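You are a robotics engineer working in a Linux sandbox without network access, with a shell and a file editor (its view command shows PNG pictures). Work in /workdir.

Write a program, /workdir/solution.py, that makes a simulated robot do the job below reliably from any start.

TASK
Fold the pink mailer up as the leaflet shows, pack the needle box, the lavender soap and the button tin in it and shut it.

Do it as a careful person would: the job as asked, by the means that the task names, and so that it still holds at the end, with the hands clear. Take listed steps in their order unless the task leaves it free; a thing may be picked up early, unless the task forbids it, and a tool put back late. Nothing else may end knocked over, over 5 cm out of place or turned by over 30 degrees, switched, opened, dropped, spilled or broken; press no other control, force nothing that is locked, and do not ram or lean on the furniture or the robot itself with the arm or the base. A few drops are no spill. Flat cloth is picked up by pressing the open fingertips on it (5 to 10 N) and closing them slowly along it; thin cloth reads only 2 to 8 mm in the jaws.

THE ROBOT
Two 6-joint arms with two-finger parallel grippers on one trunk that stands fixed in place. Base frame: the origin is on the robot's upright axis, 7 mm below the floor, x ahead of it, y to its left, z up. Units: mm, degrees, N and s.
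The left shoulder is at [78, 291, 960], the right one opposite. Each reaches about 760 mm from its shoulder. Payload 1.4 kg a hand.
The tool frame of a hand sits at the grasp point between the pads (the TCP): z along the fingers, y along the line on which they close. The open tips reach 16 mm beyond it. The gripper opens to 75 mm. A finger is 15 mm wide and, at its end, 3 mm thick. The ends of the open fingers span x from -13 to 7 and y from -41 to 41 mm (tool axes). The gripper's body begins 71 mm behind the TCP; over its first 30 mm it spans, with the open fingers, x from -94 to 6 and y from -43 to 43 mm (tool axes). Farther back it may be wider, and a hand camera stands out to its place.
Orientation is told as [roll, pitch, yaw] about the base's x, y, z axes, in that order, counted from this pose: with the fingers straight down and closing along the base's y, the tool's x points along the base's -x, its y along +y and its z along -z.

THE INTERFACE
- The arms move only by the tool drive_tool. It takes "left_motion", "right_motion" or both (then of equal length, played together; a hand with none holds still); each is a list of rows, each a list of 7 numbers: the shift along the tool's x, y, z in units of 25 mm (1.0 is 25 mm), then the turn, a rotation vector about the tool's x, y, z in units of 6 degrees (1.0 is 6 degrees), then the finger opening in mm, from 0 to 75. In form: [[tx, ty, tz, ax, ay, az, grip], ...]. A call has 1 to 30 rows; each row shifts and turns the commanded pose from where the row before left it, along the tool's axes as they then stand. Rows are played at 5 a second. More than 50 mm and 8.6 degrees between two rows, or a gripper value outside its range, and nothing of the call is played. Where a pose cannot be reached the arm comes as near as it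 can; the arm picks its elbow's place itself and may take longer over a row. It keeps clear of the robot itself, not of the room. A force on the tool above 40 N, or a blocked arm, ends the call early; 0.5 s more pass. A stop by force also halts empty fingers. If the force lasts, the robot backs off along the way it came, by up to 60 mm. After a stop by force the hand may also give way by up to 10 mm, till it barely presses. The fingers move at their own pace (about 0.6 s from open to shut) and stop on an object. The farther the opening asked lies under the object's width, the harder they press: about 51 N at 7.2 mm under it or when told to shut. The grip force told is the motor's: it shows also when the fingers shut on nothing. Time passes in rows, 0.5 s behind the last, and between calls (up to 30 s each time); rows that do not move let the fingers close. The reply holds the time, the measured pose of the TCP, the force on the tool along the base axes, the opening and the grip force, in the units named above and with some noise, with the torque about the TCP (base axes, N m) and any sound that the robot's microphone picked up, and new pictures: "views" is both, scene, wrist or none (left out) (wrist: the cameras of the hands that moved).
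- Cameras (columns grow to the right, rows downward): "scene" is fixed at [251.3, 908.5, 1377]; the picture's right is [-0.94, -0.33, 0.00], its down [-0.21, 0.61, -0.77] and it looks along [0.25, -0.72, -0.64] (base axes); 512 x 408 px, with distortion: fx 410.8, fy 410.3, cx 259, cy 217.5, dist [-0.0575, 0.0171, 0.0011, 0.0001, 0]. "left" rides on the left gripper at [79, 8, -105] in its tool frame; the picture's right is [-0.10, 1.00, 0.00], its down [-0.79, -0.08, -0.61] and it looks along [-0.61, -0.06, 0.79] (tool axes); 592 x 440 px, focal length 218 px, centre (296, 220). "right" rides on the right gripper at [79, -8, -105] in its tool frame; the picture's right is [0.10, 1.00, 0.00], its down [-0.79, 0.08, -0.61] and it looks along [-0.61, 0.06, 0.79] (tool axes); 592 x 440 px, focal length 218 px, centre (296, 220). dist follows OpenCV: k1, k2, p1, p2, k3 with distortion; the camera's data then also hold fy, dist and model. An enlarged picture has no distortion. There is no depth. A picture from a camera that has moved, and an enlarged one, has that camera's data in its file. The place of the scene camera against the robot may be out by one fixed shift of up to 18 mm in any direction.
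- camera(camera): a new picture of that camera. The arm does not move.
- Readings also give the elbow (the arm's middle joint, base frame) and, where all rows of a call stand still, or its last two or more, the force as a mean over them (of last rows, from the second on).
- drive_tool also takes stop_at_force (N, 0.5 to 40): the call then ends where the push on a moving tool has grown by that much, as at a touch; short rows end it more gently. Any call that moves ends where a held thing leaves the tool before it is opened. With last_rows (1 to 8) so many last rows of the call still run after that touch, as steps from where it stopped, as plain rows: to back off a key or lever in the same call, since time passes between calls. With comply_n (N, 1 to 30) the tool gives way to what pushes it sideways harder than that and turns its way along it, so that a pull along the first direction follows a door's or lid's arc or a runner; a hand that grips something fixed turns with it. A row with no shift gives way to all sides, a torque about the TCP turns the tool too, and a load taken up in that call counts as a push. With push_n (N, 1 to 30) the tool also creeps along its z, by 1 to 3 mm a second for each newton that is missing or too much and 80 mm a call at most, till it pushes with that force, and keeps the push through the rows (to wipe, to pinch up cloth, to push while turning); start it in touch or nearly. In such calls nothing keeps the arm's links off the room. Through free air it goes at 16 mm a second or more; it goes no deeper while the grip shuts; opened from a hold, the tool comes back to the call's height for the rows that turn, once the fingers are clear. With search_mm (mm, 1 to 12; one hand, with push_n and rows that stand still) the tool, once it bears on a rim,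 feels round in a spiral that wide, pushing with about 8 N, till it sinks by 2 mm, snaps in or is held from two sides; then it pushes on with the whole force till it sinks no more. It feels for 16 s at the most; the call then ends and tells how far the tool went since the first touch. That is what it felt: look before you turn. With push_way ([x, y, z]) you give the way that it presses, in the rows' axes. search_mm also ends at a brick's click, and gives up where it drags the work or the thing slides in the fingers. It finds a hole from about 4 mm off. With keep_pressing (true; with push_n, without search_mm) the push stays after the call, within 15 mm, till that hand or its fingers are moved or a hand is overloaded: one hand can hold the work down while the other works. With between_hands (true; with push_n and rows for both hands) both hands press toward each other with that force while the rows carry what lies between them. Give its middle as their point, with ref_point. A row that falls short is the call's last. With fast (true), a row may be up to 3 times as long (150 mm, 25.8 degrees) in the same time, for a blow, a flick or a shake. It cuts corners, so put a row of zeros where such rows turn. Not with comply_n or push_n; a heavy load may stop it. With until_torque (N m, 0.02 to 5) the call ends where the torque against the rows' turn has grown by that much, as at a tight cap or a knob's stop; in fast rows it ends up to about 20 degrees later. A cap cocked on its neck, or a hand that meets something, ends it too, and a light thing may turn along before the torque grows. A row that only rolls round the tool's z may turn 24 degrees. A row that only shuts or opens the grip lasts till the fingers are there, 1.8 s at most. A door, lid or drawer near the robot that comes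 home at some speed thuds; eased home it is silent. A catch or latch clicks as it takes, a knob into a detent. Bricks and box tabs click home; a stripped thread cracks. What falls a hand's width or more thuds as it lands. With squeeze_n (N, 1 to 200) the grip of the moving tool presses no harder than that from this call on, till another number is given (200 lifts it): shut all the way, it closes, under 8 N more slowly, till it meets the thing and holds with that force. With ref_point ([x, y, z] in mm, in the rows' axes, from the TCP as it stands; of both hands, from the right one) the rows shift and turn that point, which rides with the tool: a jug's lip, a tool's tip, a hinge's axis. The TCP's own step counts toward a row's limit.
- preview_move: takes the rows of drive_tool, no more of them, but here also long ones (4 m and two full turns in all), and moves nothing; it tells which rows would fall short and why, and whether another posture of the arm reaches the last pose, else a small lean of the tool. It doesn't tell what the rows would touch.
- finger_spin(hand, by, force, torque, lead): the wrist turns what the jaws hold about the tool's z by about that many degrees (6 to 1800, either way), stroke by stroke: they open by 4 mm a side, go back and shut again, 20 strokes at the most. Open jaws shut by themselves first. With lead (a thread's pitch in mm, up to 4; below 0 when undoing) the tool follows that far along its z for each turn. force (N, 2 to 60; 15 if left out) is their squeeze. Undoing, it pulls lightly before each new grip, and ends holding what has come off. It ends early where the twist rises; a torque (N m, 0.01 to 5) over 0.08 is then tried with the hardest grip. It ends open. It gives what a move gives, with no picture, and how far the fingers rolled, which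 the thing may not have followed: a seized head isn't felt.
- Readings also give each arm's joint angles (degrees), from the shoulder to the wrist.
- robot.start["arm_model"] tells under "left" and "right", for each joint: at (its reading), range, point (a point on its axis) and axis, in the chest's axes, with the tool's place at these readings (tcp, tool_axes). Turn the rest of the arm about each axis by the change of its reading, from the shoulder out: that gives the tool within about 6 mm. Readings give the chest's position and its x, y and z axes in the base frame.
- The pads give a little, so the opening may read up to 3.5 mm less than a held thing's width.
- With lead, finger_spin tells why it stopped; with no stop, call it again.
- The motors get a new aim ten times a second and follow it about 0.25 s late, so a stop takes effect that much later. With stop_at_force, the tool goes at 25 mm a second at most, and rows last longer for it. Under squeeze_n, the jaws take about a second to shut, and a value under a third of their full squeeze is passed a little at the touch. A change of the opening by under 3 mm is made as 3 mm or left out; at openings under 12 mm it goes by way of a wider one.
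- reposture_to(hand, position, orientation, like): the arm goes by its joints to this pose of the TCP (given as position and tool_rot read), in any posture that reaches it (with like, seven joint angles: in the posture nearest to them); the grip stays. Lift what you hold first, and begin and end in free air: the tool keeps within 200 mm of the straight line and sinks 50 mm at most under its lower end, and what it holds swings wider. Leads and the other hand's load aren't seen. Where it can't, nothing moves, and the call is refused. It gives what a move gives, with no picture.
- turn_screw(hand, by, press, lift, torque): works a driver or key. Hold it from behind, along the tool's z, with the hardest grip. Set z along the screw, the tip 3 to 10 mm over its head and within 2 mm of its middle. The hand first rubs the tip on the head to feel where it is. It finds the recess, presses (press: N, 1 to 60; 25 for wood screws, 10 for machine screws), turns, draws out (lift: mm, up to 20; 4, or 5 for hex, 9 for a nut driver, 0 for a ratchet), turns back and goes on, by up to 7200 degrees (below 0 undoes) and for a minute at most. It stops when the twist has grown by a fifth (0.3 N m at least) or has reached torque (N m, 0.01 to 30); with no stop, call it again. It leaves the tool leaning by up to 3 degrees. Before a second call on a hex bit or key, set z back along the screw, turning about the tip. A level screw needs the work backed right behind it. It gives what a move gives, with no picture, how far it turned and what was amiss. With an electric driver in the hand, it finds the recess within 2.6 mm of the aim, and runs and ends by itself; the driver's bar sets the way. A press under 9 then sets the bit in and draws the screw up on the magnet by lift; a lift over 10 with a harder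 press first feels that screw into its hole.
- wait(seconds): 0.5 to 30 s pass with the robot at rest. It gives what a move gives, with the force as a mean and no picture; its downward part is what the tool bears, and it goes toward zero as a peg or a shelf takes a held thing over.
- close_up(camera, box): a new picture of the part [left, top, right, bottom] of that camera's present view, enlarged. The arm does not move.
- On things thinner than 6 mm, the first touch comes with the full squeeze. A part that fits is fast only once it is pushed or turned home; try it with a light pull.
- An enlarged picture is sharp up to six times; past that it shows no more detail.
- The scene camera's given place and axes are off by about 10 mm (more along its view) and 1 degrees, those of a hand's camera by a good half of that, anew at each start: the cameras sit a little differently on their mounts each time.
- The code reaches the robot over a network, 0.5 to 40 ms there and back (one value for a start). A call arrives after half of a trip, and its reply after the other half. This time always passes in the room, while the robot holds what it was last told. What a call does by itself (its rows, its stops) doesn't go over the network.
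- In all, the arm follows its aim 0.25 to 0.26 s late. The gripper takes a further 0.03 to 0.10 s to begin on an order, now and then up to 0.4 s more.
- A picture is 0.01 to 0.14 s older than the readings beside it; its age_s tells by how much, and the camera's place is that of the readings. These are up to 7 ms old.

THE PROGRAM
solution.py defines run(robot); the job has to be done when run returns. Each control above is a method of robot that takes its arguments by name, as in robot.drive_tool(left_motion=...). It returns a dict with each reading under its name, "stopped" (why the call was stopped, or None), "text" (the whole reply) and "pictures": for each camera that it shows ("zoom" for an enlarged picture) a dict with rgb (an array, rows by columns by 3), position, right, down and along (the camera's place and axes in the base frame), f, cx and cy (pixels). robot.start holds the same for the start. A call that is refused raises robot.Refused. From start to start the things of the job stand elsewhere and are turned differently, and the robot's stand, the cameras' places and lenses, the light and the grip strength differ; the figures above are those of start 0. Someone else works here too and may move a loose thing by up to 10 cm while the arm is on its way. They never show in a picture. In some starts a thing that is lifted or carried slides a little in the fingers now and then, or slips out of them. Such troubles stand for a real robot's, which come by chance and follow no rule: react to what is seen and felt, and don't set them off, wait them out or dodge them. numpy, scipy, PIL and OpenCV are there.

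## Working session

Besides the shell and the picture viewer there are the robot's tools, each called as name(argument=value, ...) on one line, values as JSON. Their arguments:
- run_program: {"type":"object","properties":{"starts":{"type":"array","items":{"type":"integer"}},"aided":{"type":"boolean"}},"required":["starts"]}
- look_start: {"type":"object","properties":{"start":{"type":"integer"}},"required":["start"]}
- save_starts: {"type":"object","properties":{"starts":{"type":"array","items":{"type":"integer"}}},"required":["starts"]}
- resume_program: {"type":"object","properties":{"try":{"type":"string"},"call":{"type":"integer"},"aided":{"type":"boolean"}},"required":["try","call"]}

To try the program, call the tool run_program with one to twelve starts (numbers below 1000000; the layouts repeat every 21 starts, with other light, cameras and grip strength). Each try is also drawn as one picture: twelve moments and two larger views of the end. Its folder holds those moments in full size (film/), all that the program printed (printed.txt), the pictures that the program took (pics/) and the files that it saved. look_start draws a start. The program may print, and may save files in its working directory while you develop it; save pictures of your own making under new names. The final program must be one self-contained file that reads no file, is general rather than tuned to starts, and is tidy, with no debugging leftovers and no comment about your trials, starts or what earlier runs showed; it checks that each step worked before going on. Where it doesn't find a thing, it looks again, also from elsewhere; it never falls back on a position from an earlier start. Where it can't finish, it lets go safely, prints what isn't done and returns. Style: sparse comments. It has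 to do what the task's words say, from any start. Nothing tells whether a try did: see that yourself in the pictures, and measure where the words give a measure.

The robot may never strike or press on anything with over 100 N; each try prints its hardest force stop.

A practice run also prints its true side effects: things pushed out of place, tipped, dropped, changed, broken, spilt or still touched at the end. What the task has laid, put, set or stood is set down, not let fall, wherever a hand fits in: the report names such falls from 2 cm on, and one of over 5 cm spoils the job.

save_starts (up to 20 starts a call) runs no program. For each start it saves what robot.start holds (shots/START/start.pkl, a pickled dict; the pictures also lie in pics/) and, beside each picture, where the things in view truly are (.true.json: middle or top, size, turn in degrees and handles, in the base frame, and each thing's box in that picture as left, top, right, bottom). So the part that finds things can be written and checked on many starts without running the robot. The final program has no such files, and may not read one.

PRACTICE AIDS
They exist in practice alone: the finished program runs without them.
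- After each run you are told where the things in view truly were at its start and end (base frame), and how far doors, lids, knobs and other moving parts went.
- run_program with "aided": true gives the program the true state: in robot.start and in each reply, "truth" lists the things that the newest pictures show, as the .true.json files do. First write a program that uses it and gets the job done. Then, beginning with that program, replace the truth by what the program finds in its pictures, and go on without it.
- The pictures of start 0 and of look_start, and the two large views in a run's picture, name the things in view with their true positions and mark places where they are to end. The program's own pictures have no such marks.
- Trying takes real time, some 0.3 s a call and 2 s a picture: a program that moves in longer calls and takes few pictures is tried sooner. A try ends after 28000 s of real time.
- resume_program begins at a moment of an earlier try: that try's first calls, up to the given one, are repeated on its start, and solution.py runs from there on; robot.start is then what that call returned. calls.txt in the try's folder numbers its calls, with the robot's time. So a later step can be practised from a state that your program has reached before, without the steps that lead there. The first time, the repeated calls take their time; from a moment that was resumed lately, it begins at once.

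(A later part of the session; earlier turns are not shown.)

resume_program(try="runs/015_start19", call=49, aided=true)

```text
start 19: the program crashed; ended at 177 s after 21 calls; force stops 0; side effects: swap box is still touched; picture: runs/017_start19/film.png
truly, at the start (base frame, mm): pink mailer middle [446.0, 123.0, 751.0], turned -93.0 degrees; needle box middle [478.0, -289.0, 766.0], turned 49.0 degrees; pink mailer inside top [450.0, 123.0, 753.0], turned -93.0 degrees; lavender soap middle [411.0, -222.0, 766.0], turned 40.0 degrees; button tin middle [545.0, -357.0, 766.0], turned 45.0 degrees; pink mailer right front ear middle [349.0, 8.0, 751.0], turned to -0.0 degrees (shut 90.0, open 0.0); pink mailer front wall middle [353.0, 128.0, 751.0], turned to 0.0 degrees (shut 90.0, open 0.0); pink mailer right outer wall middle [439.0, -11.0, 751.0], turned to -0.0 degrees (shut 90.0, open 0.0); pink mailer left front ear middle [360.0, 248.0, 751.0], turned to -0.0 degrees (shut 90.0, open 0.0); pink mailer right wall top middle [438.0, -51.0, 751.0], turned to 0.0 degrees (shut 90.0, open 0.0); pink mailer right inner wall middle [436.0, -90.0, 751.0], turned to 0.0 degrees (shut 90.0, open 0.0); pink mailer left outer wall middle [452.0, 258.0, 751.0], turned to -0.0 degrees (shut 90.0, open 0.0); pink mailer right back ear middle [532.0, -1.0, 751.0], turned to 0.0 degrees (shut 90.0, open 0.0); pink mailer back wall middle [539.0, 119.0, 751.0], turned to -0.0 degrees (shut 90.0, open 0.0); pink mailer left wall top middle [454.0, 298.0, 751.0], turned to 0.0 degrees (shut 90.0, open 0.0); pink mailer left back ear middle [543.0, 239.0, 751.0], turned to 0.0 degrees (shut 90.0, open 0.0)
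truly, at the end (base frame, mm): pink mailer middle [489.0, 126.0, 751.0], turned -98.0 degrees; needle box middle [478.0, -289.0, 766.0], turned 49.0 degrees; pink mailer inside top [492.0, 125.0, 753.0], turned -98.0 degrees; lavender soap middle [411.0, -222.0, 766.0], turned 40.0 degrees; pink mailer right back ear middle [561.0, -7.0, 751.0], turned to 0.1 degrees (shut 90.0, open 0.0); pink mailer front wall middle [397.0, 140.0, 752.0], turned to 0.3 degrees (shut 90.0, open 0.0); pink mailer right outer wall middle [469.0, -8.0, 751.0], turned to 0.0 degrees (shut 90.0, open 0.0); pink mailer back wall middle [581.0, 112.0, 751.0], turned to 0.0 degrees (shut 90.0, open 0.0); pink mailer right wall top middle [463.0, -47.0, 751.0], turned to -0.0 degrees (shut 90.0, open 0.0); pink mailer left front ear middle [416.0, 258.0, 752.0], turned to 0.0 degrees (shut 90.0, open 0.0); pink mailer right lid wing middle [654.0, -14.0, 751.0], turned to 0.0 degrees (shut 90.0, open 0.0); pink mailer right front ear middle [380.0, 20.0, 752.0], turned to 0.0 degrees (shut 90.0, open 0.0); pink mailer right inner wall middle [457.0, -86.0, 751.0], turned to 0.0 degrees (shut 90.0, open 0.0); pink mailer lid middle [671.0, 99.0, 751.0], turned to -0.0 degrees (shut 90.0, open 0.0); pink mailer left back ear middle [597.0, 231.0, 751.0], turned to 0.0 degrees (shut 90.0, open 0.0); pink mailer left outer wall middle [508.0, 259.0, 751.0], turned to 0.0 degrees (shut 90.0, open 0.0)
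truly, parts that move: pink mailer right front ear turns from 90 (shut) to 0 (open) degrees: -0 at the start, -0 to -0 on the way, 0 at the end; pink mailer front wall turns from 90 (shut) to 0 (open) degrees: 0 at the start, 0 to 0.7 on the way, 0.3 at the end; pink mailer right outer wall turns from 90 (shut) to 0 (open) degrees: -0 at the start, -0 to -0 on the way, 0 at the end; pink mailer left front ear turns from 90 (shut) to 0 (open) degrees: -0 at the start, -0 to -0 on the way, 0 at the end; pink mailer right wall top turns from 90 (shut) to 0 (open) degrees: 0 at the start, 0 to 0 on the way, -0 at the end; pink mailer right inner wall turns from 90 (shut) to 0 (open) degrees: 0 at the start, 0 to 0 on the way, 0 at the end; pink mailer left outer wall turns from 90 (shut) to 0 (open) degrees: -0 at the start, -0 to -0 on the way, 0 at the end; pink mailer right back ear turns from 90 (shut) to 0 (open) degrees: 0 at the start, 0 to 0.1 on the way, 0.1 at the end
1  r [60.5 41.7 -7.2] e [-0.1 -9.6 -6.2] F [-0.3  2.6 23.3]  T [474, 125, 751] y-92 
4 (0, 4, 16) l [ -17.2 -100.5   26.1] e [ 7.8 25.1  6.2] F [ 0.9  3.6 -1.9]  T [474, 125, 751] y-92 
5 rel l [ -27.8 -144.8    6.5] e [-2.8  1.5  1.8] F [ 2.1  3.3 -1.3]  T [474, 125, 751] y-92 
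8 (0, 6, 16) l [-13.  -96.6  32. ] e [12.  34.9 10.5] F [ 0.2  2.5 -2.3]  T [475, 125, 751] y-93 
9 rel l [ -28.3 -143.2    3.3] e [-3.3  3.1 -1.4] F [-0.1  0.1  1.6]  T [475, 125, 751] y-93 
12 (-12, 6, 16) l [ -17.8 -100.3   19.2] e [ 7.2 27.9 -1.3] F [-0.5  2.7 -1.8]  T [476, 126, 751] y-93 
13 rel l [ -26.3 -143.5    4.2] e [-1.3  2.8 -0.5] F [ 1.5  3.1 -1.9]  T [476, 126, 751] y-93 
16 (-12, 9, 16) l [-10.4 -64.5  28.1] e [14.6 59.5  8.7] F [ 0.3  1.  -1. ]  T [486, 126, 751] y-97 
17 rel l [ -23.8 -141.8    4.7] e [ 1.2  4.6 -0. ] F [ 0.5  3.5 -2. ]  T [486, 126, 751] y-97 
20 (0, 9, 16) l [ -6.4 -69.4  39.4] e [18.6 60.5 18.3] F [ 2.2  4.4 -1.8]  T [489, 126, 751] y-98 
21 rel l [ -26.8 -143.     1.9] e [-1.8  3.4 -2.8] F [-0.   0.4  2.4]  T [489, 126, 751] y-98 
Traceback (most recent call last):
  File "solution.py", line 776, in run
    trial(*best,45)
           ^^^^
UnboundLocalError: cannot access local variable 'best' where it is not associated with a value
```

```bash
cd /workdir && cat > exp/e12.py <<'E'
def run(robot):
    rig=Rig(Spy(robot));m=Mailer(load_state(rig,'/workdir/runs/015_start19/a.state')['m']);L,Rr=rig.arms
    u,v=m.way(1,0),m.way(0,1)
    def arc(a,r): return m.at(-98.4-r*cos(a),0,r*sin(a))
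    def att(a,s=0): return attitude(u*sin(a)-Z*cos(a)+s*v,-v)
    rig.move(L,*by_joints(L,solve('left',m.at(-264,0,20),att(0))[0]),dict(at=m.at(-258,0,0),step=5),dict(push=-2.5*Z,rows=2));z=m.local(L.tip)
    rig.move(L,dict(at=m.at(-252,0,z[2]),step=2),dict(push=4*u-2.5*Z,rows=3));show(rig,L,m)
    for a,f in((2,3),(6,3),(15,3),(25,3),(35,3),(45,2)):
        rig.move(L,dict(at=arc(a,152),push=f*(u*cos(a)-Z*sin(a)),step=4,axes=att(a*.7,a/150)),views='wrist');show(rig,L,m,a)
    rig.move(L,dict(at=arc(35,175),push=0*Z,step=8),dict(at=arc(3,175)),views='wrist');show(rig,L,m,'rel')
    rig.move(L,dict(rows=30),views='wrist');show(rig,L,m,'rel')
    rig.move(L,dict(at=arc(2,175),axes=att(62,.3)),dict(at=arc(2,130),step=8))
    for a in(20,30,40,50,60): rig.move(L,dict(at=arc(a,130-(a-20)*1.8),step=8),views='wrist');show(rig,L,m,a)
    for top in(70,90,110,125):
        for a in (top-15,top): rig.move(L,dict(at=arc(a,58),step=6,axes=att(62,.3)),views='wrist');show(rig,L,m,a)
        rig.move(L,*[dict(at=arc(a,58),step=12) for a in range(top,top-61,-10)],views='wrist');show(rig,L,m,'rel')
    rig.move(L,dict(rows=90),views='wrist');show(rig,L,m,'rel')
    save_state(rig,'a',m=m.state)
E
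./build.sh exp/e12.py && python3 exp/dry.py 2>&1 | tail -1
```

```text
Trouble: the left hand does not reach [489. 390. 755.]
```

```bash
cd /workdir && sed -i 's/att(62,.3)/att(62,.6)/g' exp/e12.py && ./build.sh exp/e12.py && python3 exp/dry.py 2>&1 | tail -1
```

```text
dry ok, sim time 77
```

resume_program(try="runs/015_start19", call=49, aided=true)

```text
start 19: the program ran to its end; ended at 213 s after 31 calls; force stops 0; side effects: swap box is still touched; swap box left side is still touched; picture: runs/018_start19/film.png
truly, at the start (base frame, mm): pink mailer middle [446.0, 123.0, 751.0], turned -93.0 degrees; needle box middle [478.0, -289.0, 766.0], turned 49.0 degrees; pink mailer inside top [450.0, 123.0, 753.0], turned -93.0 degrees; lavender soap middle [411.0, -222.0, 766.0], turned 40.0 degrees; button tin middle [545.0, -357.0, 766.0], turned 45.0 degrees; pink mailer right front ear middle [349.0, 8.0, 751.0], turned to -0.0 degrees (shut 90.0, open 0.0); pink mailer front wall middle [353.0, 128.0, 751.0], turned to 0.0 degrees (shut 90.0, open 0.0); pink mailer right outer wall middle [439.0, -11.0, 751.0], turned to -0.0 degrees (shut 90.0, open 0.0); pink mailer left front ear middle [360.0, 248.0, 751.0], turned to -0.0 degrees (shut 90.0, open 0.0); pink mailer right wall top middle [438.0, -51.0, 751.0], turned to 0.0 degrees (shut 90.0, open 0.0); pink mailer right inner wall middle [436.0, -90.0, 751.0], turned to 0.0 degrees (shut 90.0, open 0.0); pink mailer left outer wall middle [452.0, 258.0, 751.0], turned to -0.0 degrees (shut 90.0, open 0.0); pink mailer right back ear middle [532.0, -1.0, 751.0], turned to 0.0 degrees (shut 90.0, open 0.0); pink mailer back wall middle [539.0, 119.0, 751.0], turned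 to -0.0 degrees (shut 90.0, open 0.0); pink mailer left wall top middle [454.0, 298.0, 751.0], turned to 0.0 degrees (shut 90.0, open 0.0); pink mailer left back ear middle [543.0, 239.0, 751.0], turned to 0.0 degrees (shut 90.0, open 0.0)
truly, at the end (base frame, mm): pink mailer middle [474.0, 125.0, 751.0], turned -92.0 degrees; needle box middle [478.0, -289.0, 766.0], turned 49.0 degrees; pink mailer inside top [478.0, 125.0, 753.0], turned -92.0 degrees; lavender soap middle [411.0, -222.0, 766.0], turned 40.0 degrees; button tin middle [545.0, -357.0, 766.0], turned 45.0 degrees; pink mailer left wall top middle [479.0, 243.0, 825.0], turned to 1.1 degrees (shut 90.0, open 0.0); pink mailer left outer wall middle [478.0, 233.0, 787.0], turned to 74.7 degrees (shut 90.0, open 0.0); pink mailer left inner wall middle [479.0, 252.0, 863.0], turned to 1.2 degrees (shut 90.0, open 0.0); pink mailer right back ear middle [561.0, 1.0, 751.0], turned to 0.0 degrees (shut 90.0, open 0.0); pink mailer right outer wall middle [469.0, -10.0, 751.0], turned to 0.0 degrees (shut 90.0, open 0.0); pink mailer back wall middle [567.0, 121.0, 751.0], turned to 0.0 degrees (shut 90.0, open 0.0); pink mailer left front ear middle [387.0, 249.0, 751.0], turned to 0.0 degrees (shut 90.0, open 0.0); pink mailer right wall top middle [467.0, -50.0, 751.0], turned to -0.0 degrees (shut 90.0, open 0.0); pink mailer left back ear middle [570.0, 241.0, 751.0], turned to 0.0 degrees (shut 90.0, open 0.0); pink mailer right lid wing middle [654.0, 4.0, 751.0], turned to 0.0 degrees (shut 90.0, open 0.0); pink mailer right front ear middle [378.0, 8.0, 751.0], turned to 0.0 degrees (shut 90.0, open 0.0)
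truly, parts that move: pink mailer right front ear turns from 90 (shut) to 0 (open) degrees: -0 at the start, -0 to -0 on the way, 0 at the end; pink mailer front wall turns from 90 (shut) to 0 (open) degrees: 0 at the start, 0 to 0 on the way, 0 at the end; pink mailer right outer wall turns from 90 (shut) to 0 (open) degrees: -0 at the start, -0 to -0 on the way, 0 at the end; pink mailer left front ear turns from 90 (shut) to 0 (open) degrees: -0 at the start, -0 to -0 on the way, 0 at the end; pink mailer right wall top turns from 90 (shut) to 0 (open) degrees: 0 at the start, 0 to 0 on the way, -0 at the end; pink mailer right inner wall turns from 90 (shut) to 0 (open) degrees: 0 at the start, 0 to 0 on the way, 0 at the end; pink mailer left outer wall turns from 90 (shut) to 0 (open) degrees: -0 at the start, -0 to 131 on the way, 74.7 at the end; pink mailer right back ear turns from 90 (shut) to 0 (open) degrees: 0 at the start, 0 to 0 on the way, 0 at the end
, 751] y-92 o-=7 t-=7 i-=7
6 25 l [-237.6   -2.3   59.6] e [-1.5 -2.3 -4.7] F [-3.5  6.3 -1.2]  T [474, 125, 751] y-92 o-=12 t-=12 i-=11
7 35 l [-223.6   -1.8   82.5] e [-0.7 -1.8 -4.7] F [-4.5  5.6 -0.5]  T [474, 125, 751] y-92 o-=21 t-=14 i-=13
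8 45 l [-209.4   -2.2  101.3] e [-3.5 -2.2 -6.1] F [-2.4  5.7 -1.1]  T [474, 125, 751] y-92 o-=30 t-=14 i-=13
9 rel l [-271.    -2.1    4.5] e [ 2.2 -2.1 -4.7] F [ 2.  -1.2  1.3]  T [474, 125, 751] y-92 o-=7
10 rel l [-272.6    0.8    3.8] e [ 0.6  0.8 -5.4] F [ 0.8 -0.5  0.6]  T [474, 125, 751] y-92 o-=7
12 20 l [-220.8   -0.5   41.1] e [-0.2 -0.5 -3.4] F [-3.9  3.6 -3.2]  T [474, 125, 751] y-92 o-=21 t-=3 i-=3
13 30 l [-197.1   -1.2   53.2] e [-1.7 -1.2 -2.8] F [-4.9  3.  -2.9]  T [474, 125, 751] y-92 o-=29 t-=7 i-=6
14 40 l [-173.8   -1.8   56.4] e [-3.4 -1.8 -4.1] F [-4.8  3.3 -4.4]  T [474, 125, 751] y-92 o-=38 t-=6 i-=5
15 50 l [-155.4   -1.7   61.9] e [-8.1 -1.7  3.6] F [-6.2  1.2 -0.7]  T [474, 125, 751] y-92 o-=50 t-=2 i-=1
16 60 l [-130.6   -0.3   49. ] e [-3.2 -0.3 -1.3] F [-2.3  1.1  1.4]  T [474, 125, 751] y-92 o-=63
17 55 l [-134.4   -0.4   43.2] e [-2.7 -0.4 -4.4] F [ 1.3 -3.9  2.4]  T [474, 125, 751] y-92 o-=58
18 70 l [-124.7   -0.6   48.4] e [-6.5 -0.6 -6.1] F [-4.5  3.8 -4.2]  T [474, 125, 751] y-92 o-=68
19 rel l [-154.3   -1.2    6.2] e [ 1.2 -1.2 -3.9] F [ 3.1 -3.2  2.8]  T [474, 125, 751] y-92 o-=37 t-=1
20 75 l [-118.9    0.3   49.2] e [-5.4  0.3 -6.8] F [-3.8  2.7 -3.6]  T [474, 125, 751] y-92 o-=75 t-=1 i-=1
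21 90 l [-102.3    1.2   54.8] e [-3.9  1.2 -3.2] F [-4.2  3.1 -4.1]  T [474, 125, 751] y-92 o-=94 t-=1 i-=1
22 rel l [-147.2   -3.1   25. ] e [ 1.4 -3.1 -4. ] F [ 3.6 -4.2  2.4]  T [474, 125, 751] y-92 o-=45 t-=1 i-=1
23 95 l [-96.   -0.   55.4] e [-2.6 -0.  -2.4] F [-3.   3.1 -3.3]  T [474, 125, 751] y-92 o-=100 t-=1 i-=1
24 110 l [-81.2  -0.1  52.6] e [-2.6 -0.1 -1.9] F [-2.7  0.2  2.8]  T [474, 125, 751] y-92 o-=116 t-=1 i-=1
25 rel l [-135.5   -0.9   40.8] e [ 0.2 -0.9 -3.6] F [ 3.5 -3.4  1.9]  T [474, 125, 751] y-92 o-=57 t-=1 i-=1
26 110 l [-81.7   0.5  53.1] e [-3.1  0.5 -1.4] F [-2.5  3.4 -3.4]  T [474, 125, 751] y-92 o-=115 t-=1 i-=1
27 125 l [-69.   -0.2  45.1] e [-3.8 -0.2 -2.4] F [-3.3 -0.1  2.7]  T [474, 125, 751] y-92 o-=131 t-=1 i-=1
28 rel l [-122.5   -0.9   50.1] e [ 0.5 -0.9 -2.5] F [ 1.7 -3.7  1.6]  T [474, 125, 751] y-92 o-=75 t-=1 i-=1
31 rel l [-122.3   -1.8   49.9] e [ 0.6 -1.8 -2.6] F [ 3.  -2.7  2.6]  T [474, 125, 751] y-92 o-=75 t-=1 i-=1
== state a call 80
```

```bash
cd /workdir && cat > exp/e13.py <<'E'
def run(robot):
    rig=Rig(Spy(robot));m=Mailer(load_state(rig,'/workdir/runs/018_start19/a.state')['m']);L,Rr=rig.arms
    u,v=m.way(1,0),m.way(0,1)
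    def arc(a,r): return m.at(-98.4-r*cos(a),0,r*sin(a))
    def att(a,s=0): return attitude(u*sin(a)-Z*cos(a)+s*v,-v)
    rig.move(Rr,dict(push=0*Z),dict(at=m.at(92,0,30)),dict(at=m.at(92,0,0),step=6),dict(push=-12*Z,rows=3))
    def rel(top):
        rig.move(L,*[dict(at=arc(a,58),step=12,axes=att(62,.6)) for a in range(top,20,-10)],dict(at=arc(3,180)),views='wrist');show(rig,L,m,'rel')
    rel(65)
    for top,hold in((125,100),(140,1),(155,1),(168,1)):
        rig.move(L,dict(at=arc(5,100)),*[dict(at=arc(a,58),step=10,axes=att(62 if a<100 else 40,.6)) for a in np.linspace(20,top,12)],dict(rows=hold))
        rig.view(L);show(rig,L,m,top)
        rel(top)
    rig.move(L,dict(rows=120));rig.view(L);show(rig,L,m,'rel')
    save_state(rig,'a',m=m.state)
E
./build.sh exp/e13.py && python3 exp/dry.py 2>&1 | tail -1
```

```text
dry ok, sim time 102
```

resume_program(try="runs/018_start19", call=80, aided=true)

```text
start 19: the program ran to its end; ended at 316 s after 26 calls; force stops 0; side effects: swap box is still touched; picture: runs/019_start19/film.png
truly, at the start (base frame, mm): pink mailer middle [446.0, 123.0, 751.0], turned -93.0 degrees; needle box middle [478.0, -289.0, 766.0], turned 49.0 degrees; pink mailer inside top [450.0, 123.0, 753.0], turned -93.0 degrees; lavender soap middle [411.0, -222.0, 766.0], turned 40.0 degrees; button tin middle [545.0, -357.0, 766.0], turned 45.0 degrees; pink mailer right front ear middle [349.0, 8.0, 751.0], turned to -0.0 degrees (shut 90.0, open 0.0); pink mailer front wall middle [353.0, 128.0, 751.0], turned to 0.0 degrees (shut 90.0, open 0.0); pink mailer right outer wall middle [439.0, -11.0, 751.0], turned to -0.0 degrees (shut 90.0, open 0.0); pink mailer left front ear middle [360.0,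 248.0, 751.0], turned to -0.0 degrees (shut 90.0, open 0.0); pink mailer right wall top middle [438.0, -51.0, 751.0], turned to 0.0 degrees (shut 90.0, open 0.0); pink mailer right inner wall middle [436.0, -90.0, 751.0], turned to 0.0 degrees (shut 90.0, open 0.0); pink mailer left outer wall middle [452.0, 258.0, 751.0], turned to -0.0 degrees (shut 90.0, open 0.0); pink mailer right back ear middle [532.0, -1.0, 751.0], turned to 0.0 degrees (shut 90.0, open 0.0); pink mailer back wall middle [539.0, 119.0, 751.0], turned to -0.0 degrees (shut 90.0, open 0.0); pink mailer left wall top middle [454.0, 298.0, 751.0], turned to 0.0 degrees (shut 90.0, open 0.0); pink mailer left back ear middle [543.0, 239.0, 751.0], turned to 0.0 degrees (shut 90.0, open 0.0)
truly, at the end (base frame, mm): pink mailer middle [492.0, 114.0, 751.0], turned -101.0 degrees; pink mailer inside top [496.0, 113.0, 753.0], turned -101.0 degrees; lavender soap middle [411.0, -222.0, 766.0], turned 40.0 degrees; button tin middle [545.0, -357.0, 766.0], turned 45.0 degrees; pink mailer right outer wall middle [467.0, -19.0, 751.0], turned to 0.0 degrees (shut 90.0, open 0.0); pink mailer right wall top middle [459.0, -58.0, 751.0], turned to -0.0 degrees (shut 90.0, open 0.0); pink mailer right front ear middle [380.0, 13.0, 751.0], turned to 0.0 degrees (shut 90.0, open 0.0); pink mailer right back ear middle [560.0, -21.0, 751.0], turned to 0.0 degrees (shut 90.0, open 0.0); pink mailer right inner wall middle [452.0, -96.0, 751.0], turned to 0.0 degrees (shut 90.0, open 0.0); pink mailer front wall middle [401.0, 131.0, 751.0], turned to 0.0 degrees (shut 90.0, open 0.0); pink mailer back wall middle [584.0, 96.0, 751.0], turned to -0.0 degrees (shut 90.0, open 0.0); pink mailer left front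 ear middle [425.0, 249.0, 751.0], turned to 0.0 degrees (shut 90.0, open 0.0); pink mailer right lid wing middle [651.0, -33.0, 751.0], turned to 0.0 degrees (shut 90.0, open 0.0); pink mailer left outer wall middle [512.0, 215.0, 788.0], turned to 83.0 degrees (shut 90.0, open 0.0); pink mailer left wall top middle [513.0, 220.0, 827.0], turned to 1.1 degrees (shut 90.0, open 0.0); pink mailer lid middle [673.0, 79.0, 751.0], turned to 0.0 degrees (shut 90.0, open 0.0)
truly, parts that move: pink mailer right front ear turns from 90 (shut) to 0 (open) degrees: -0 at the start, -0 to -0 on the way, 0 at the end; pink mailer front wall turns from 90 (shut) to 0 (open) degrees: 0 at the start, 0 to 0 on the way, 0 at the end; pink mailer right outer wall turns from 90 (shut) to 0 (open) degrees: -0 at the start, -0 to -0 on the way, 0 at the end; pink mailer left front ear turns from 90 (shut) to 0 (open) degrees: -0 at the start, -0 to -0 on the way, 0 at the end; pink mailer right wall top turns from 90 (shut) to 0 (open) degrees: 0 at the start, 0 to 0 on the way, -0 at the end; pink mailer right inner wall turns from 90 (shut) to 0 (open) degrees: 0 at the start, 0 to 0 on the way, 0 at the end; pink mailer left outer wall turns from 90 (shut) to 0 (open) degrees: -0 at the start, -0 to 141.8 on the way, 83 at the end; pink mailer right back ear turns from 90 (shut) to 0 (open) degrees: 0 at the start, 0 to 0 on the way, 0 at the end
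2 rel l [-280.     3.4    5.8] e [-1.8  3.4 -3.6] F [ 4.8 -3.   2.2]  T [474, 124, 751] y-92 o-=65 t-=1 i-=1
8 125 l [-65.9   1.   47.7] e [-0.8  1.   0.2] F [-1.   0.8  3.7]  T [474, 124, 751] y-92 o-=131 t-=1 i-=1
9 rel l [-282.7    5.4    6.8] e [-4.5  5.4 -2.7] F [ 4.6 -3.2  1.8]  T [474, 124, 751] y-92 o-=77 t-=1
12 140 l [-58.6   0.5  41. ] e [-4.7  0.5  3.7] F [-3.9 -1.4  5.4]  T [474, 124, 751] y-92 o-=140 t-=1 i-=1
13 rel l [-280.7   -1.6    4.9] e [-2.6 -1.6 -4.5] F [ 5.8 -4.8  2.9]  T [474, 124, 751] y-92 o-=80 t-=1
16 155 l [-56.1   6.1  38.6] e [-10.3   6.1  14.1] F [-7.1 -5.5 12.5]  T [479, 122, 751] y-94 o-=142 t-=1 i-=1
17 rel l [-282.4   -1.     5.4] e [-4.3 -1.  -4. ] F [ 4.7 -2.4  2.5]  T [480, 121, 751] y-95 o-=82 t-=1
20 168 l [-53.8  13.8  36.2] e [-12.1  13.8  24.1] F [-9.5 -6.6 13.9]  T [491, 115, 751] y-100 o-=142 t-=1 i-=1
21 rel l [-281.8    2.8    5.6] e [-3.7  2.8 -3.8] F [ 3.9 -3.7  3.1]  T [492, 114, 751] y-101 o-=83 t-=1
26 rel l [-279.3   -1.6    6.7] e [-1.2 -1.6 -2.7] F [ 4.8 -3.4  3.3]  T [492, 114, 751] y-101 o-=83 t-=1
== state a call 106
```

```bash
cd /workdir
cat topv.py; python3 -c "
import json
for t in json.load(open('shots/0/pics/000_scene.true.json')): print(t)" | cut -c1-330 | grep -v "mailer [lrfbt]"; ls shots/0/pics
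```

```text
import pickle,json,numpy as np,cv2
from PIL import Image
def proj(p,P):
    R=np.array([p['right'],p['down'],p['along']]);q=(P-np.array(p['position']))@R.T
    z=np.maximum(q[...,2],1e-3);x=q[...,0]/z;y=q[...,1]/z
    if 'dist' in p:
        k1,k2,p1,p2,k3=p['dist'];r=np.minimum(x*x+y*y,2);g=1+k1*r+k2*r*r+k3*r**3
        x,y=x*g+2*p1*x*y+p2*(r+2*x*x),y*g+p1*(r+2*y*y)+2*p2*x*y
    return np.stack([p['f']*x+p['cx'],p.get('fy',p['f'])*y+p['cy']],-1)
def truth(s):
    T={}
    for c in ('scene','left','right'):
        for t in json.load(open(f'/workdir/shots/{s}/pics/000_{c}.true.json'))['things']: T[t['name']]=t
    return T
if __name__=='__main__':
    k=4
    W=Image.new('RGB',(400*5,280*4))
    for s in range(20):
        d=pickle.load(open(f'shots/{s}/start.pkl','rb'));p=d['pictures']['scene']
        z=truth(s)['pink mailer']['foot_top_z'][0]
        X,Y=np.meshgrid(1100-k*np.arange(275),900-k*np.arange(395),indexing='ij')
        uv=proj(p,np.stack([X,Y,0*X+z],-1).astype(float)).astype(np.float32)
        im=cv2.remap(p['rgb'],uv[...,0],uv[...,1],cv2.INTER_LINEAR)
        for x in range(0,1100,200): cv2.line(im,(0,(1100-x)//k),(399,(1100-x)//k),(0,0,255),1)
        for y in range(-600,900,300): cv2.line(im,((900-y)//k,0),((900-y)//k,300),(255,0,0) if y==0 else (0,0,255),1)
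        cv2.putText(im,str(s),(5,25),0,0.9,(255,255,0),2)
        W.paste(Image.fromarray(im),(400*(s%5),280*(s//5)))
        print(s,p['position'],p['f'],d['left_position'],d['right_position'],d['chest position'])
    W.save('v/a.png')
time_s
things
000_left.json
000_left.png
000_left.true.json
000_right.json
000_right.png
000_right.true.json
000_scene.json
000_scene.png
000_scene.true.json
```

```bash
cd /workdir && python3 topv.py >/dev/null; python3 -c "
from topv import *
T=truth(0)
for k in T:
    if not k.startswith('pink mailer '): print(T[k])
for s in range(20):
    T=truth(s);m=T['pink mailer'];b=T.get('narrow cream board',{});print(s,m['centre'],m['yaw'],b.get('centre'),b.get('yaw'))
"
```

```text
{'name': 'pink mailer', 'centre': [424.0, 273.0, 748.0], 'size': [196.0, 113.0, 3.0], 'yaw': -23.0, 'tilt': 0, 'foot_top_z': [747.0, 750.0], 'box': [575, 222, 592, 240]}
{'name': 'needle box', 'centre': [448.0, -164.0, 763.0], 'size': [85.0, 45.0, 16.0], 'yaw': -107.0, 'tilt': 0, 'foot_top_z': [755.0, 771.0], 'box': [407, 199, 461, 231]}
{'name': 'lavender soap', 'centre': [536.0, -198.0, 763.0], 'size': [75.0, 50.0, 17.0], 'yaw': -116.0, 'tilt': 0, 'foot_top_z': [755.0, 772.0]}
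{'name': 'button tin', 'centre': [359.0, -130.0, 763.0], 'size': [51.0, 51.0, 17.0], 'yaw': -111.0, 'tilt': 0, 'foot_top_z': [755.0, 772.0], 'box': [458, 159, 497, 190]}
{'name': 'narrow cream board', 'centre': [448.0, -164.0, 751.0], 'size': [130.0, 290.0, 8.0], 'yaw': -111.0, 'tilt': 0, 'foot_top_z': [747.0, 755.0], 'box': [389, 128, 525, 249]}
0 [424.0, 273.0, 748.0] -23.0 [448.0, -164.0, 751.0] -111.0
1 [431.0, 182.0, 750.0] -70.0 [375.0, -245.0, 752.0] 22.0
2 [360.0, 378.0, 735.0] -66.0 None None
3 [438.0, 219.0, 732.0] -35.0 None None
4 [402.0, 229.0, 751.0] -148.0 [359.0, -264.0, 753.0] 12.0
5 [447.0, 288.0, 740.0] -128.0 None None
6 [423.0, 362.0, 743.0] -53.0 None None
7 [356.0, 199.0, 740.0] -69.0 None None
8 [448.0, 91.0, 747.0] -105.0 None None
9 [438.0, -27.0, 732.0] -31.0 [362.0, -337.0, 734.0] 97.0
10 [462.0, 71.0, 737.0] -97.0 [512.0, -295.0, 740.0] -110.0
11 [363.0, 178.0, 736.0] -151.0 [429.0, -196.0, 738.0] 77.0
12 [401.0, 77.0, 746.0] -139.0 [497.0, -351.0, 749.0] -3.0
13 [427.0, 121.0, 751.0] -63.0 [382.0, -280.0, 753.0] 100.0
14 [331.0, 326.0, 745.0] -72.0 None None
15 [299.0, 142.0, 750.0] -65.0 [433.0, -287.0, 752.0] 158.0
16 [457.0, 249.0, 733.0] 156.0 None None
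17 [473.0, 138.0, 741.0] -36.0 None None
18 [460.0, 276.0, 736.0] -99.0 None None
19 [446.0, 123.0, 751.0] -93.0 None None
```

View /workdir/v/a.png

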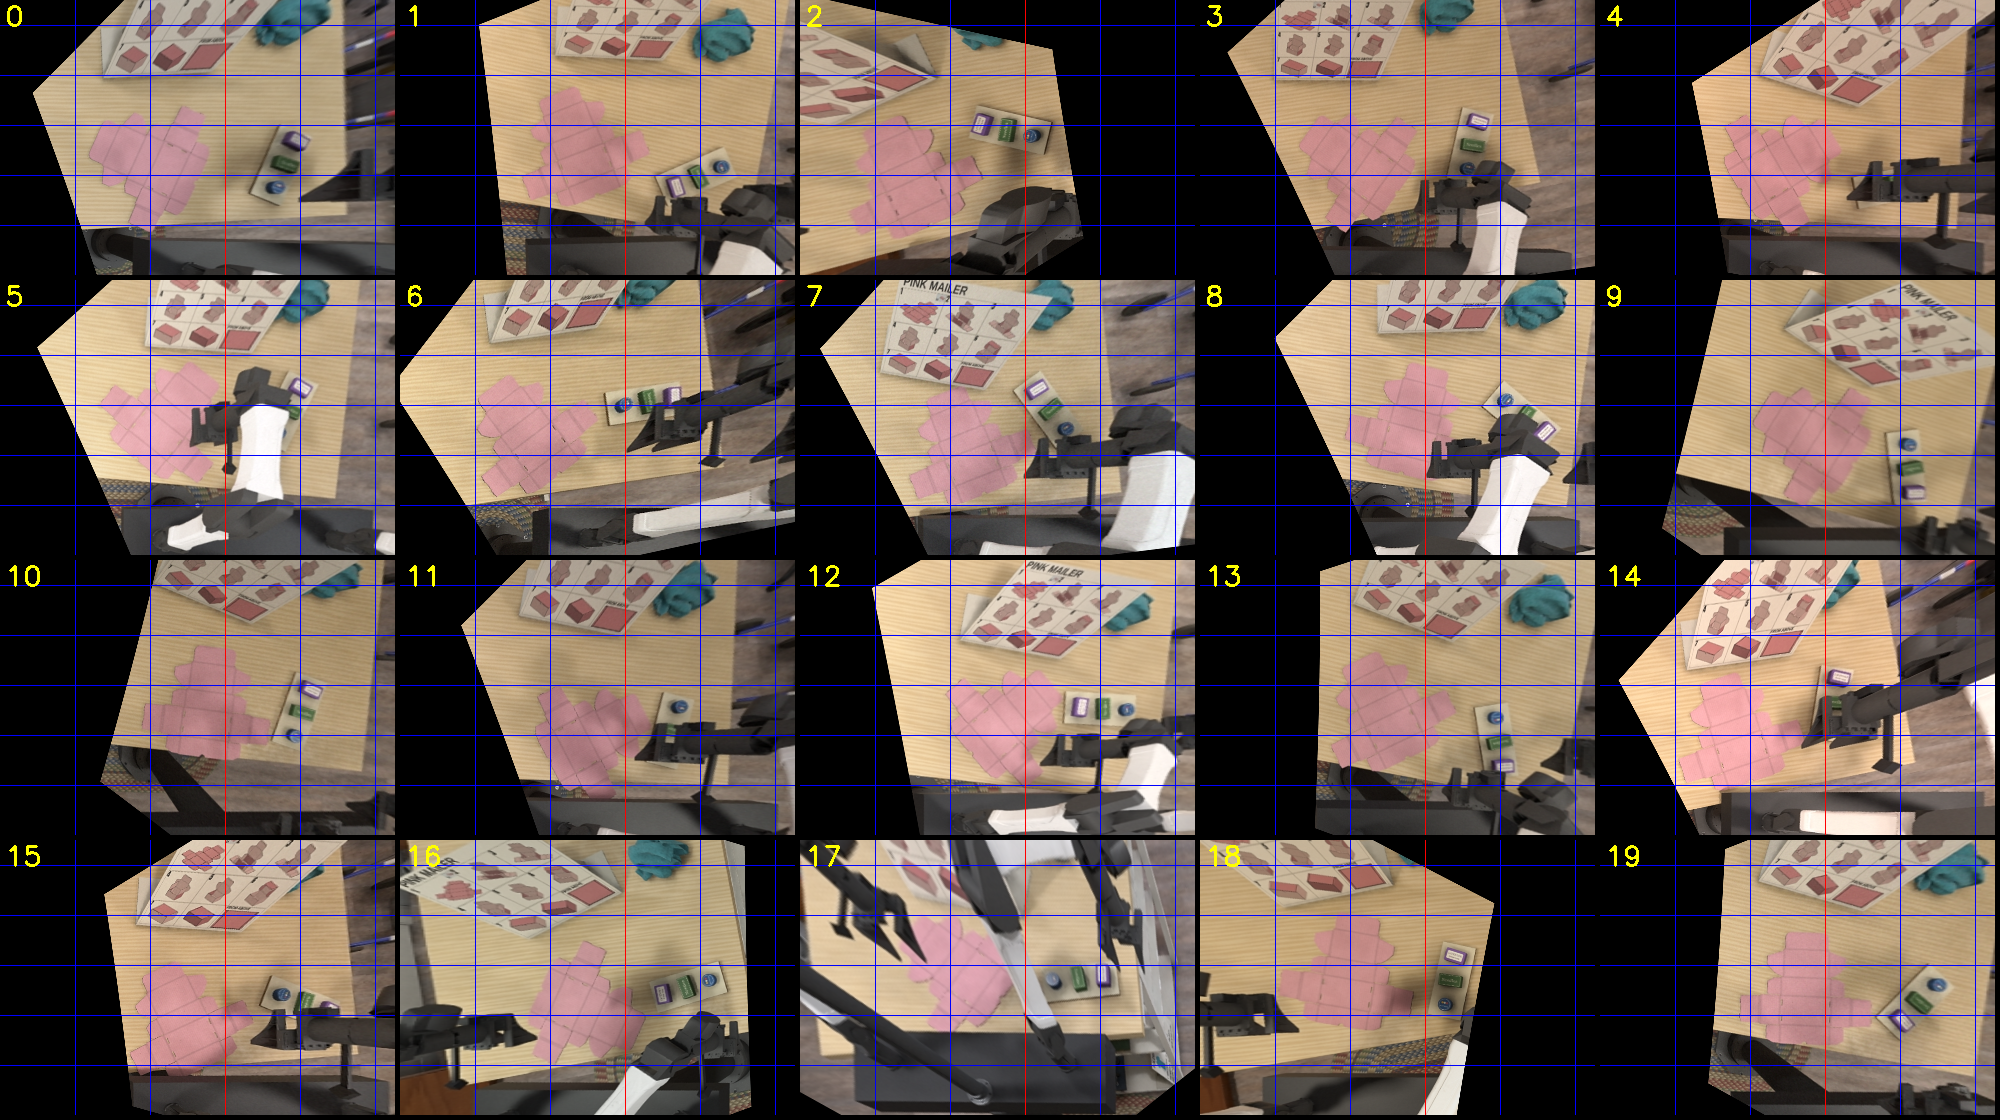

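```bash
cd /workdir && cat > /tmp/p.py <<'E'
import sys;sys.path.insert(0,'/workdir')
from topv import *
ims=[]
for s in (5,6,9,17):
    p=pickle.load(open(f'shots/{s}/start.pkl','rb'))['pictures']['scene'];im=np.ascontiguousarray(p['rgb'][...,::-1]);print(p['position'])
    im=(255*(im/255.)**.6).astype(np.uint8)
    for z,c in((893,(0,255,0)),(863,(0,0,255))):
        P=np.array([[130,400,z],[130,-400,z],[-100,-400,z],[-100,400,z],[130,400,z]],float)
        for a,b in zip(P,P[1:]):
            for q in proj(p,np.linspace(a,b,30)): cv2.circle(im,(int(q[0]),int(q[1])),1,c,-1)
    for z in(300,500,700):
        for q in proj(p,np.array([[60*np.cos(a),60*np.sin(a),z] for a in np.arange(0,6.3,.3)])): cv2.circle(im,(int(q[0]),int(q[1])),1,(255,0,0),-1)
    ims.append(im)
cv2.imwrite('v/a.png',np.vstack([np.hstack(ims[:2]),np.hstack(ims[2:])]))
E
python3 /tmp/p.py; python3 exp/an8.py | grep -E "J3|pinv"
```

```text
[ 283.9  553.  1678.4]
[  -6.  1140.8 1618.5]
[ 831.4 1256.8 1744.6]
[-661.5 -970.2 1796.2]Traceback (most recent call last):
  File "/workdir/exp/an8.py", line 25, in <module>
    P=np.array([f(q,e) for q,e in zip(Q,E)]);k=(P*F).sum(0)/(P*P).sum(0);print(nm,k,(F-k*P).std(0),F.std(0))
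                ~^^^^^
  File "/workdir/exp/an8.py", line 24, in <lambda>
    for nm,f in(('J3',lambda q,e:np.linalg.solve(lever_arms(side,q)[:3],-(np.radians(e)*STIFFNESS)[:3])),('pinv',lambda q,e:np.linalg.lstsq(lever_arms(side,q),-(np.radians(e)*STIFFNESS),rcond=None)[0])):
                                                 ^^^^^^^^^^
NameError: name 'lever_arms' is not defined
```

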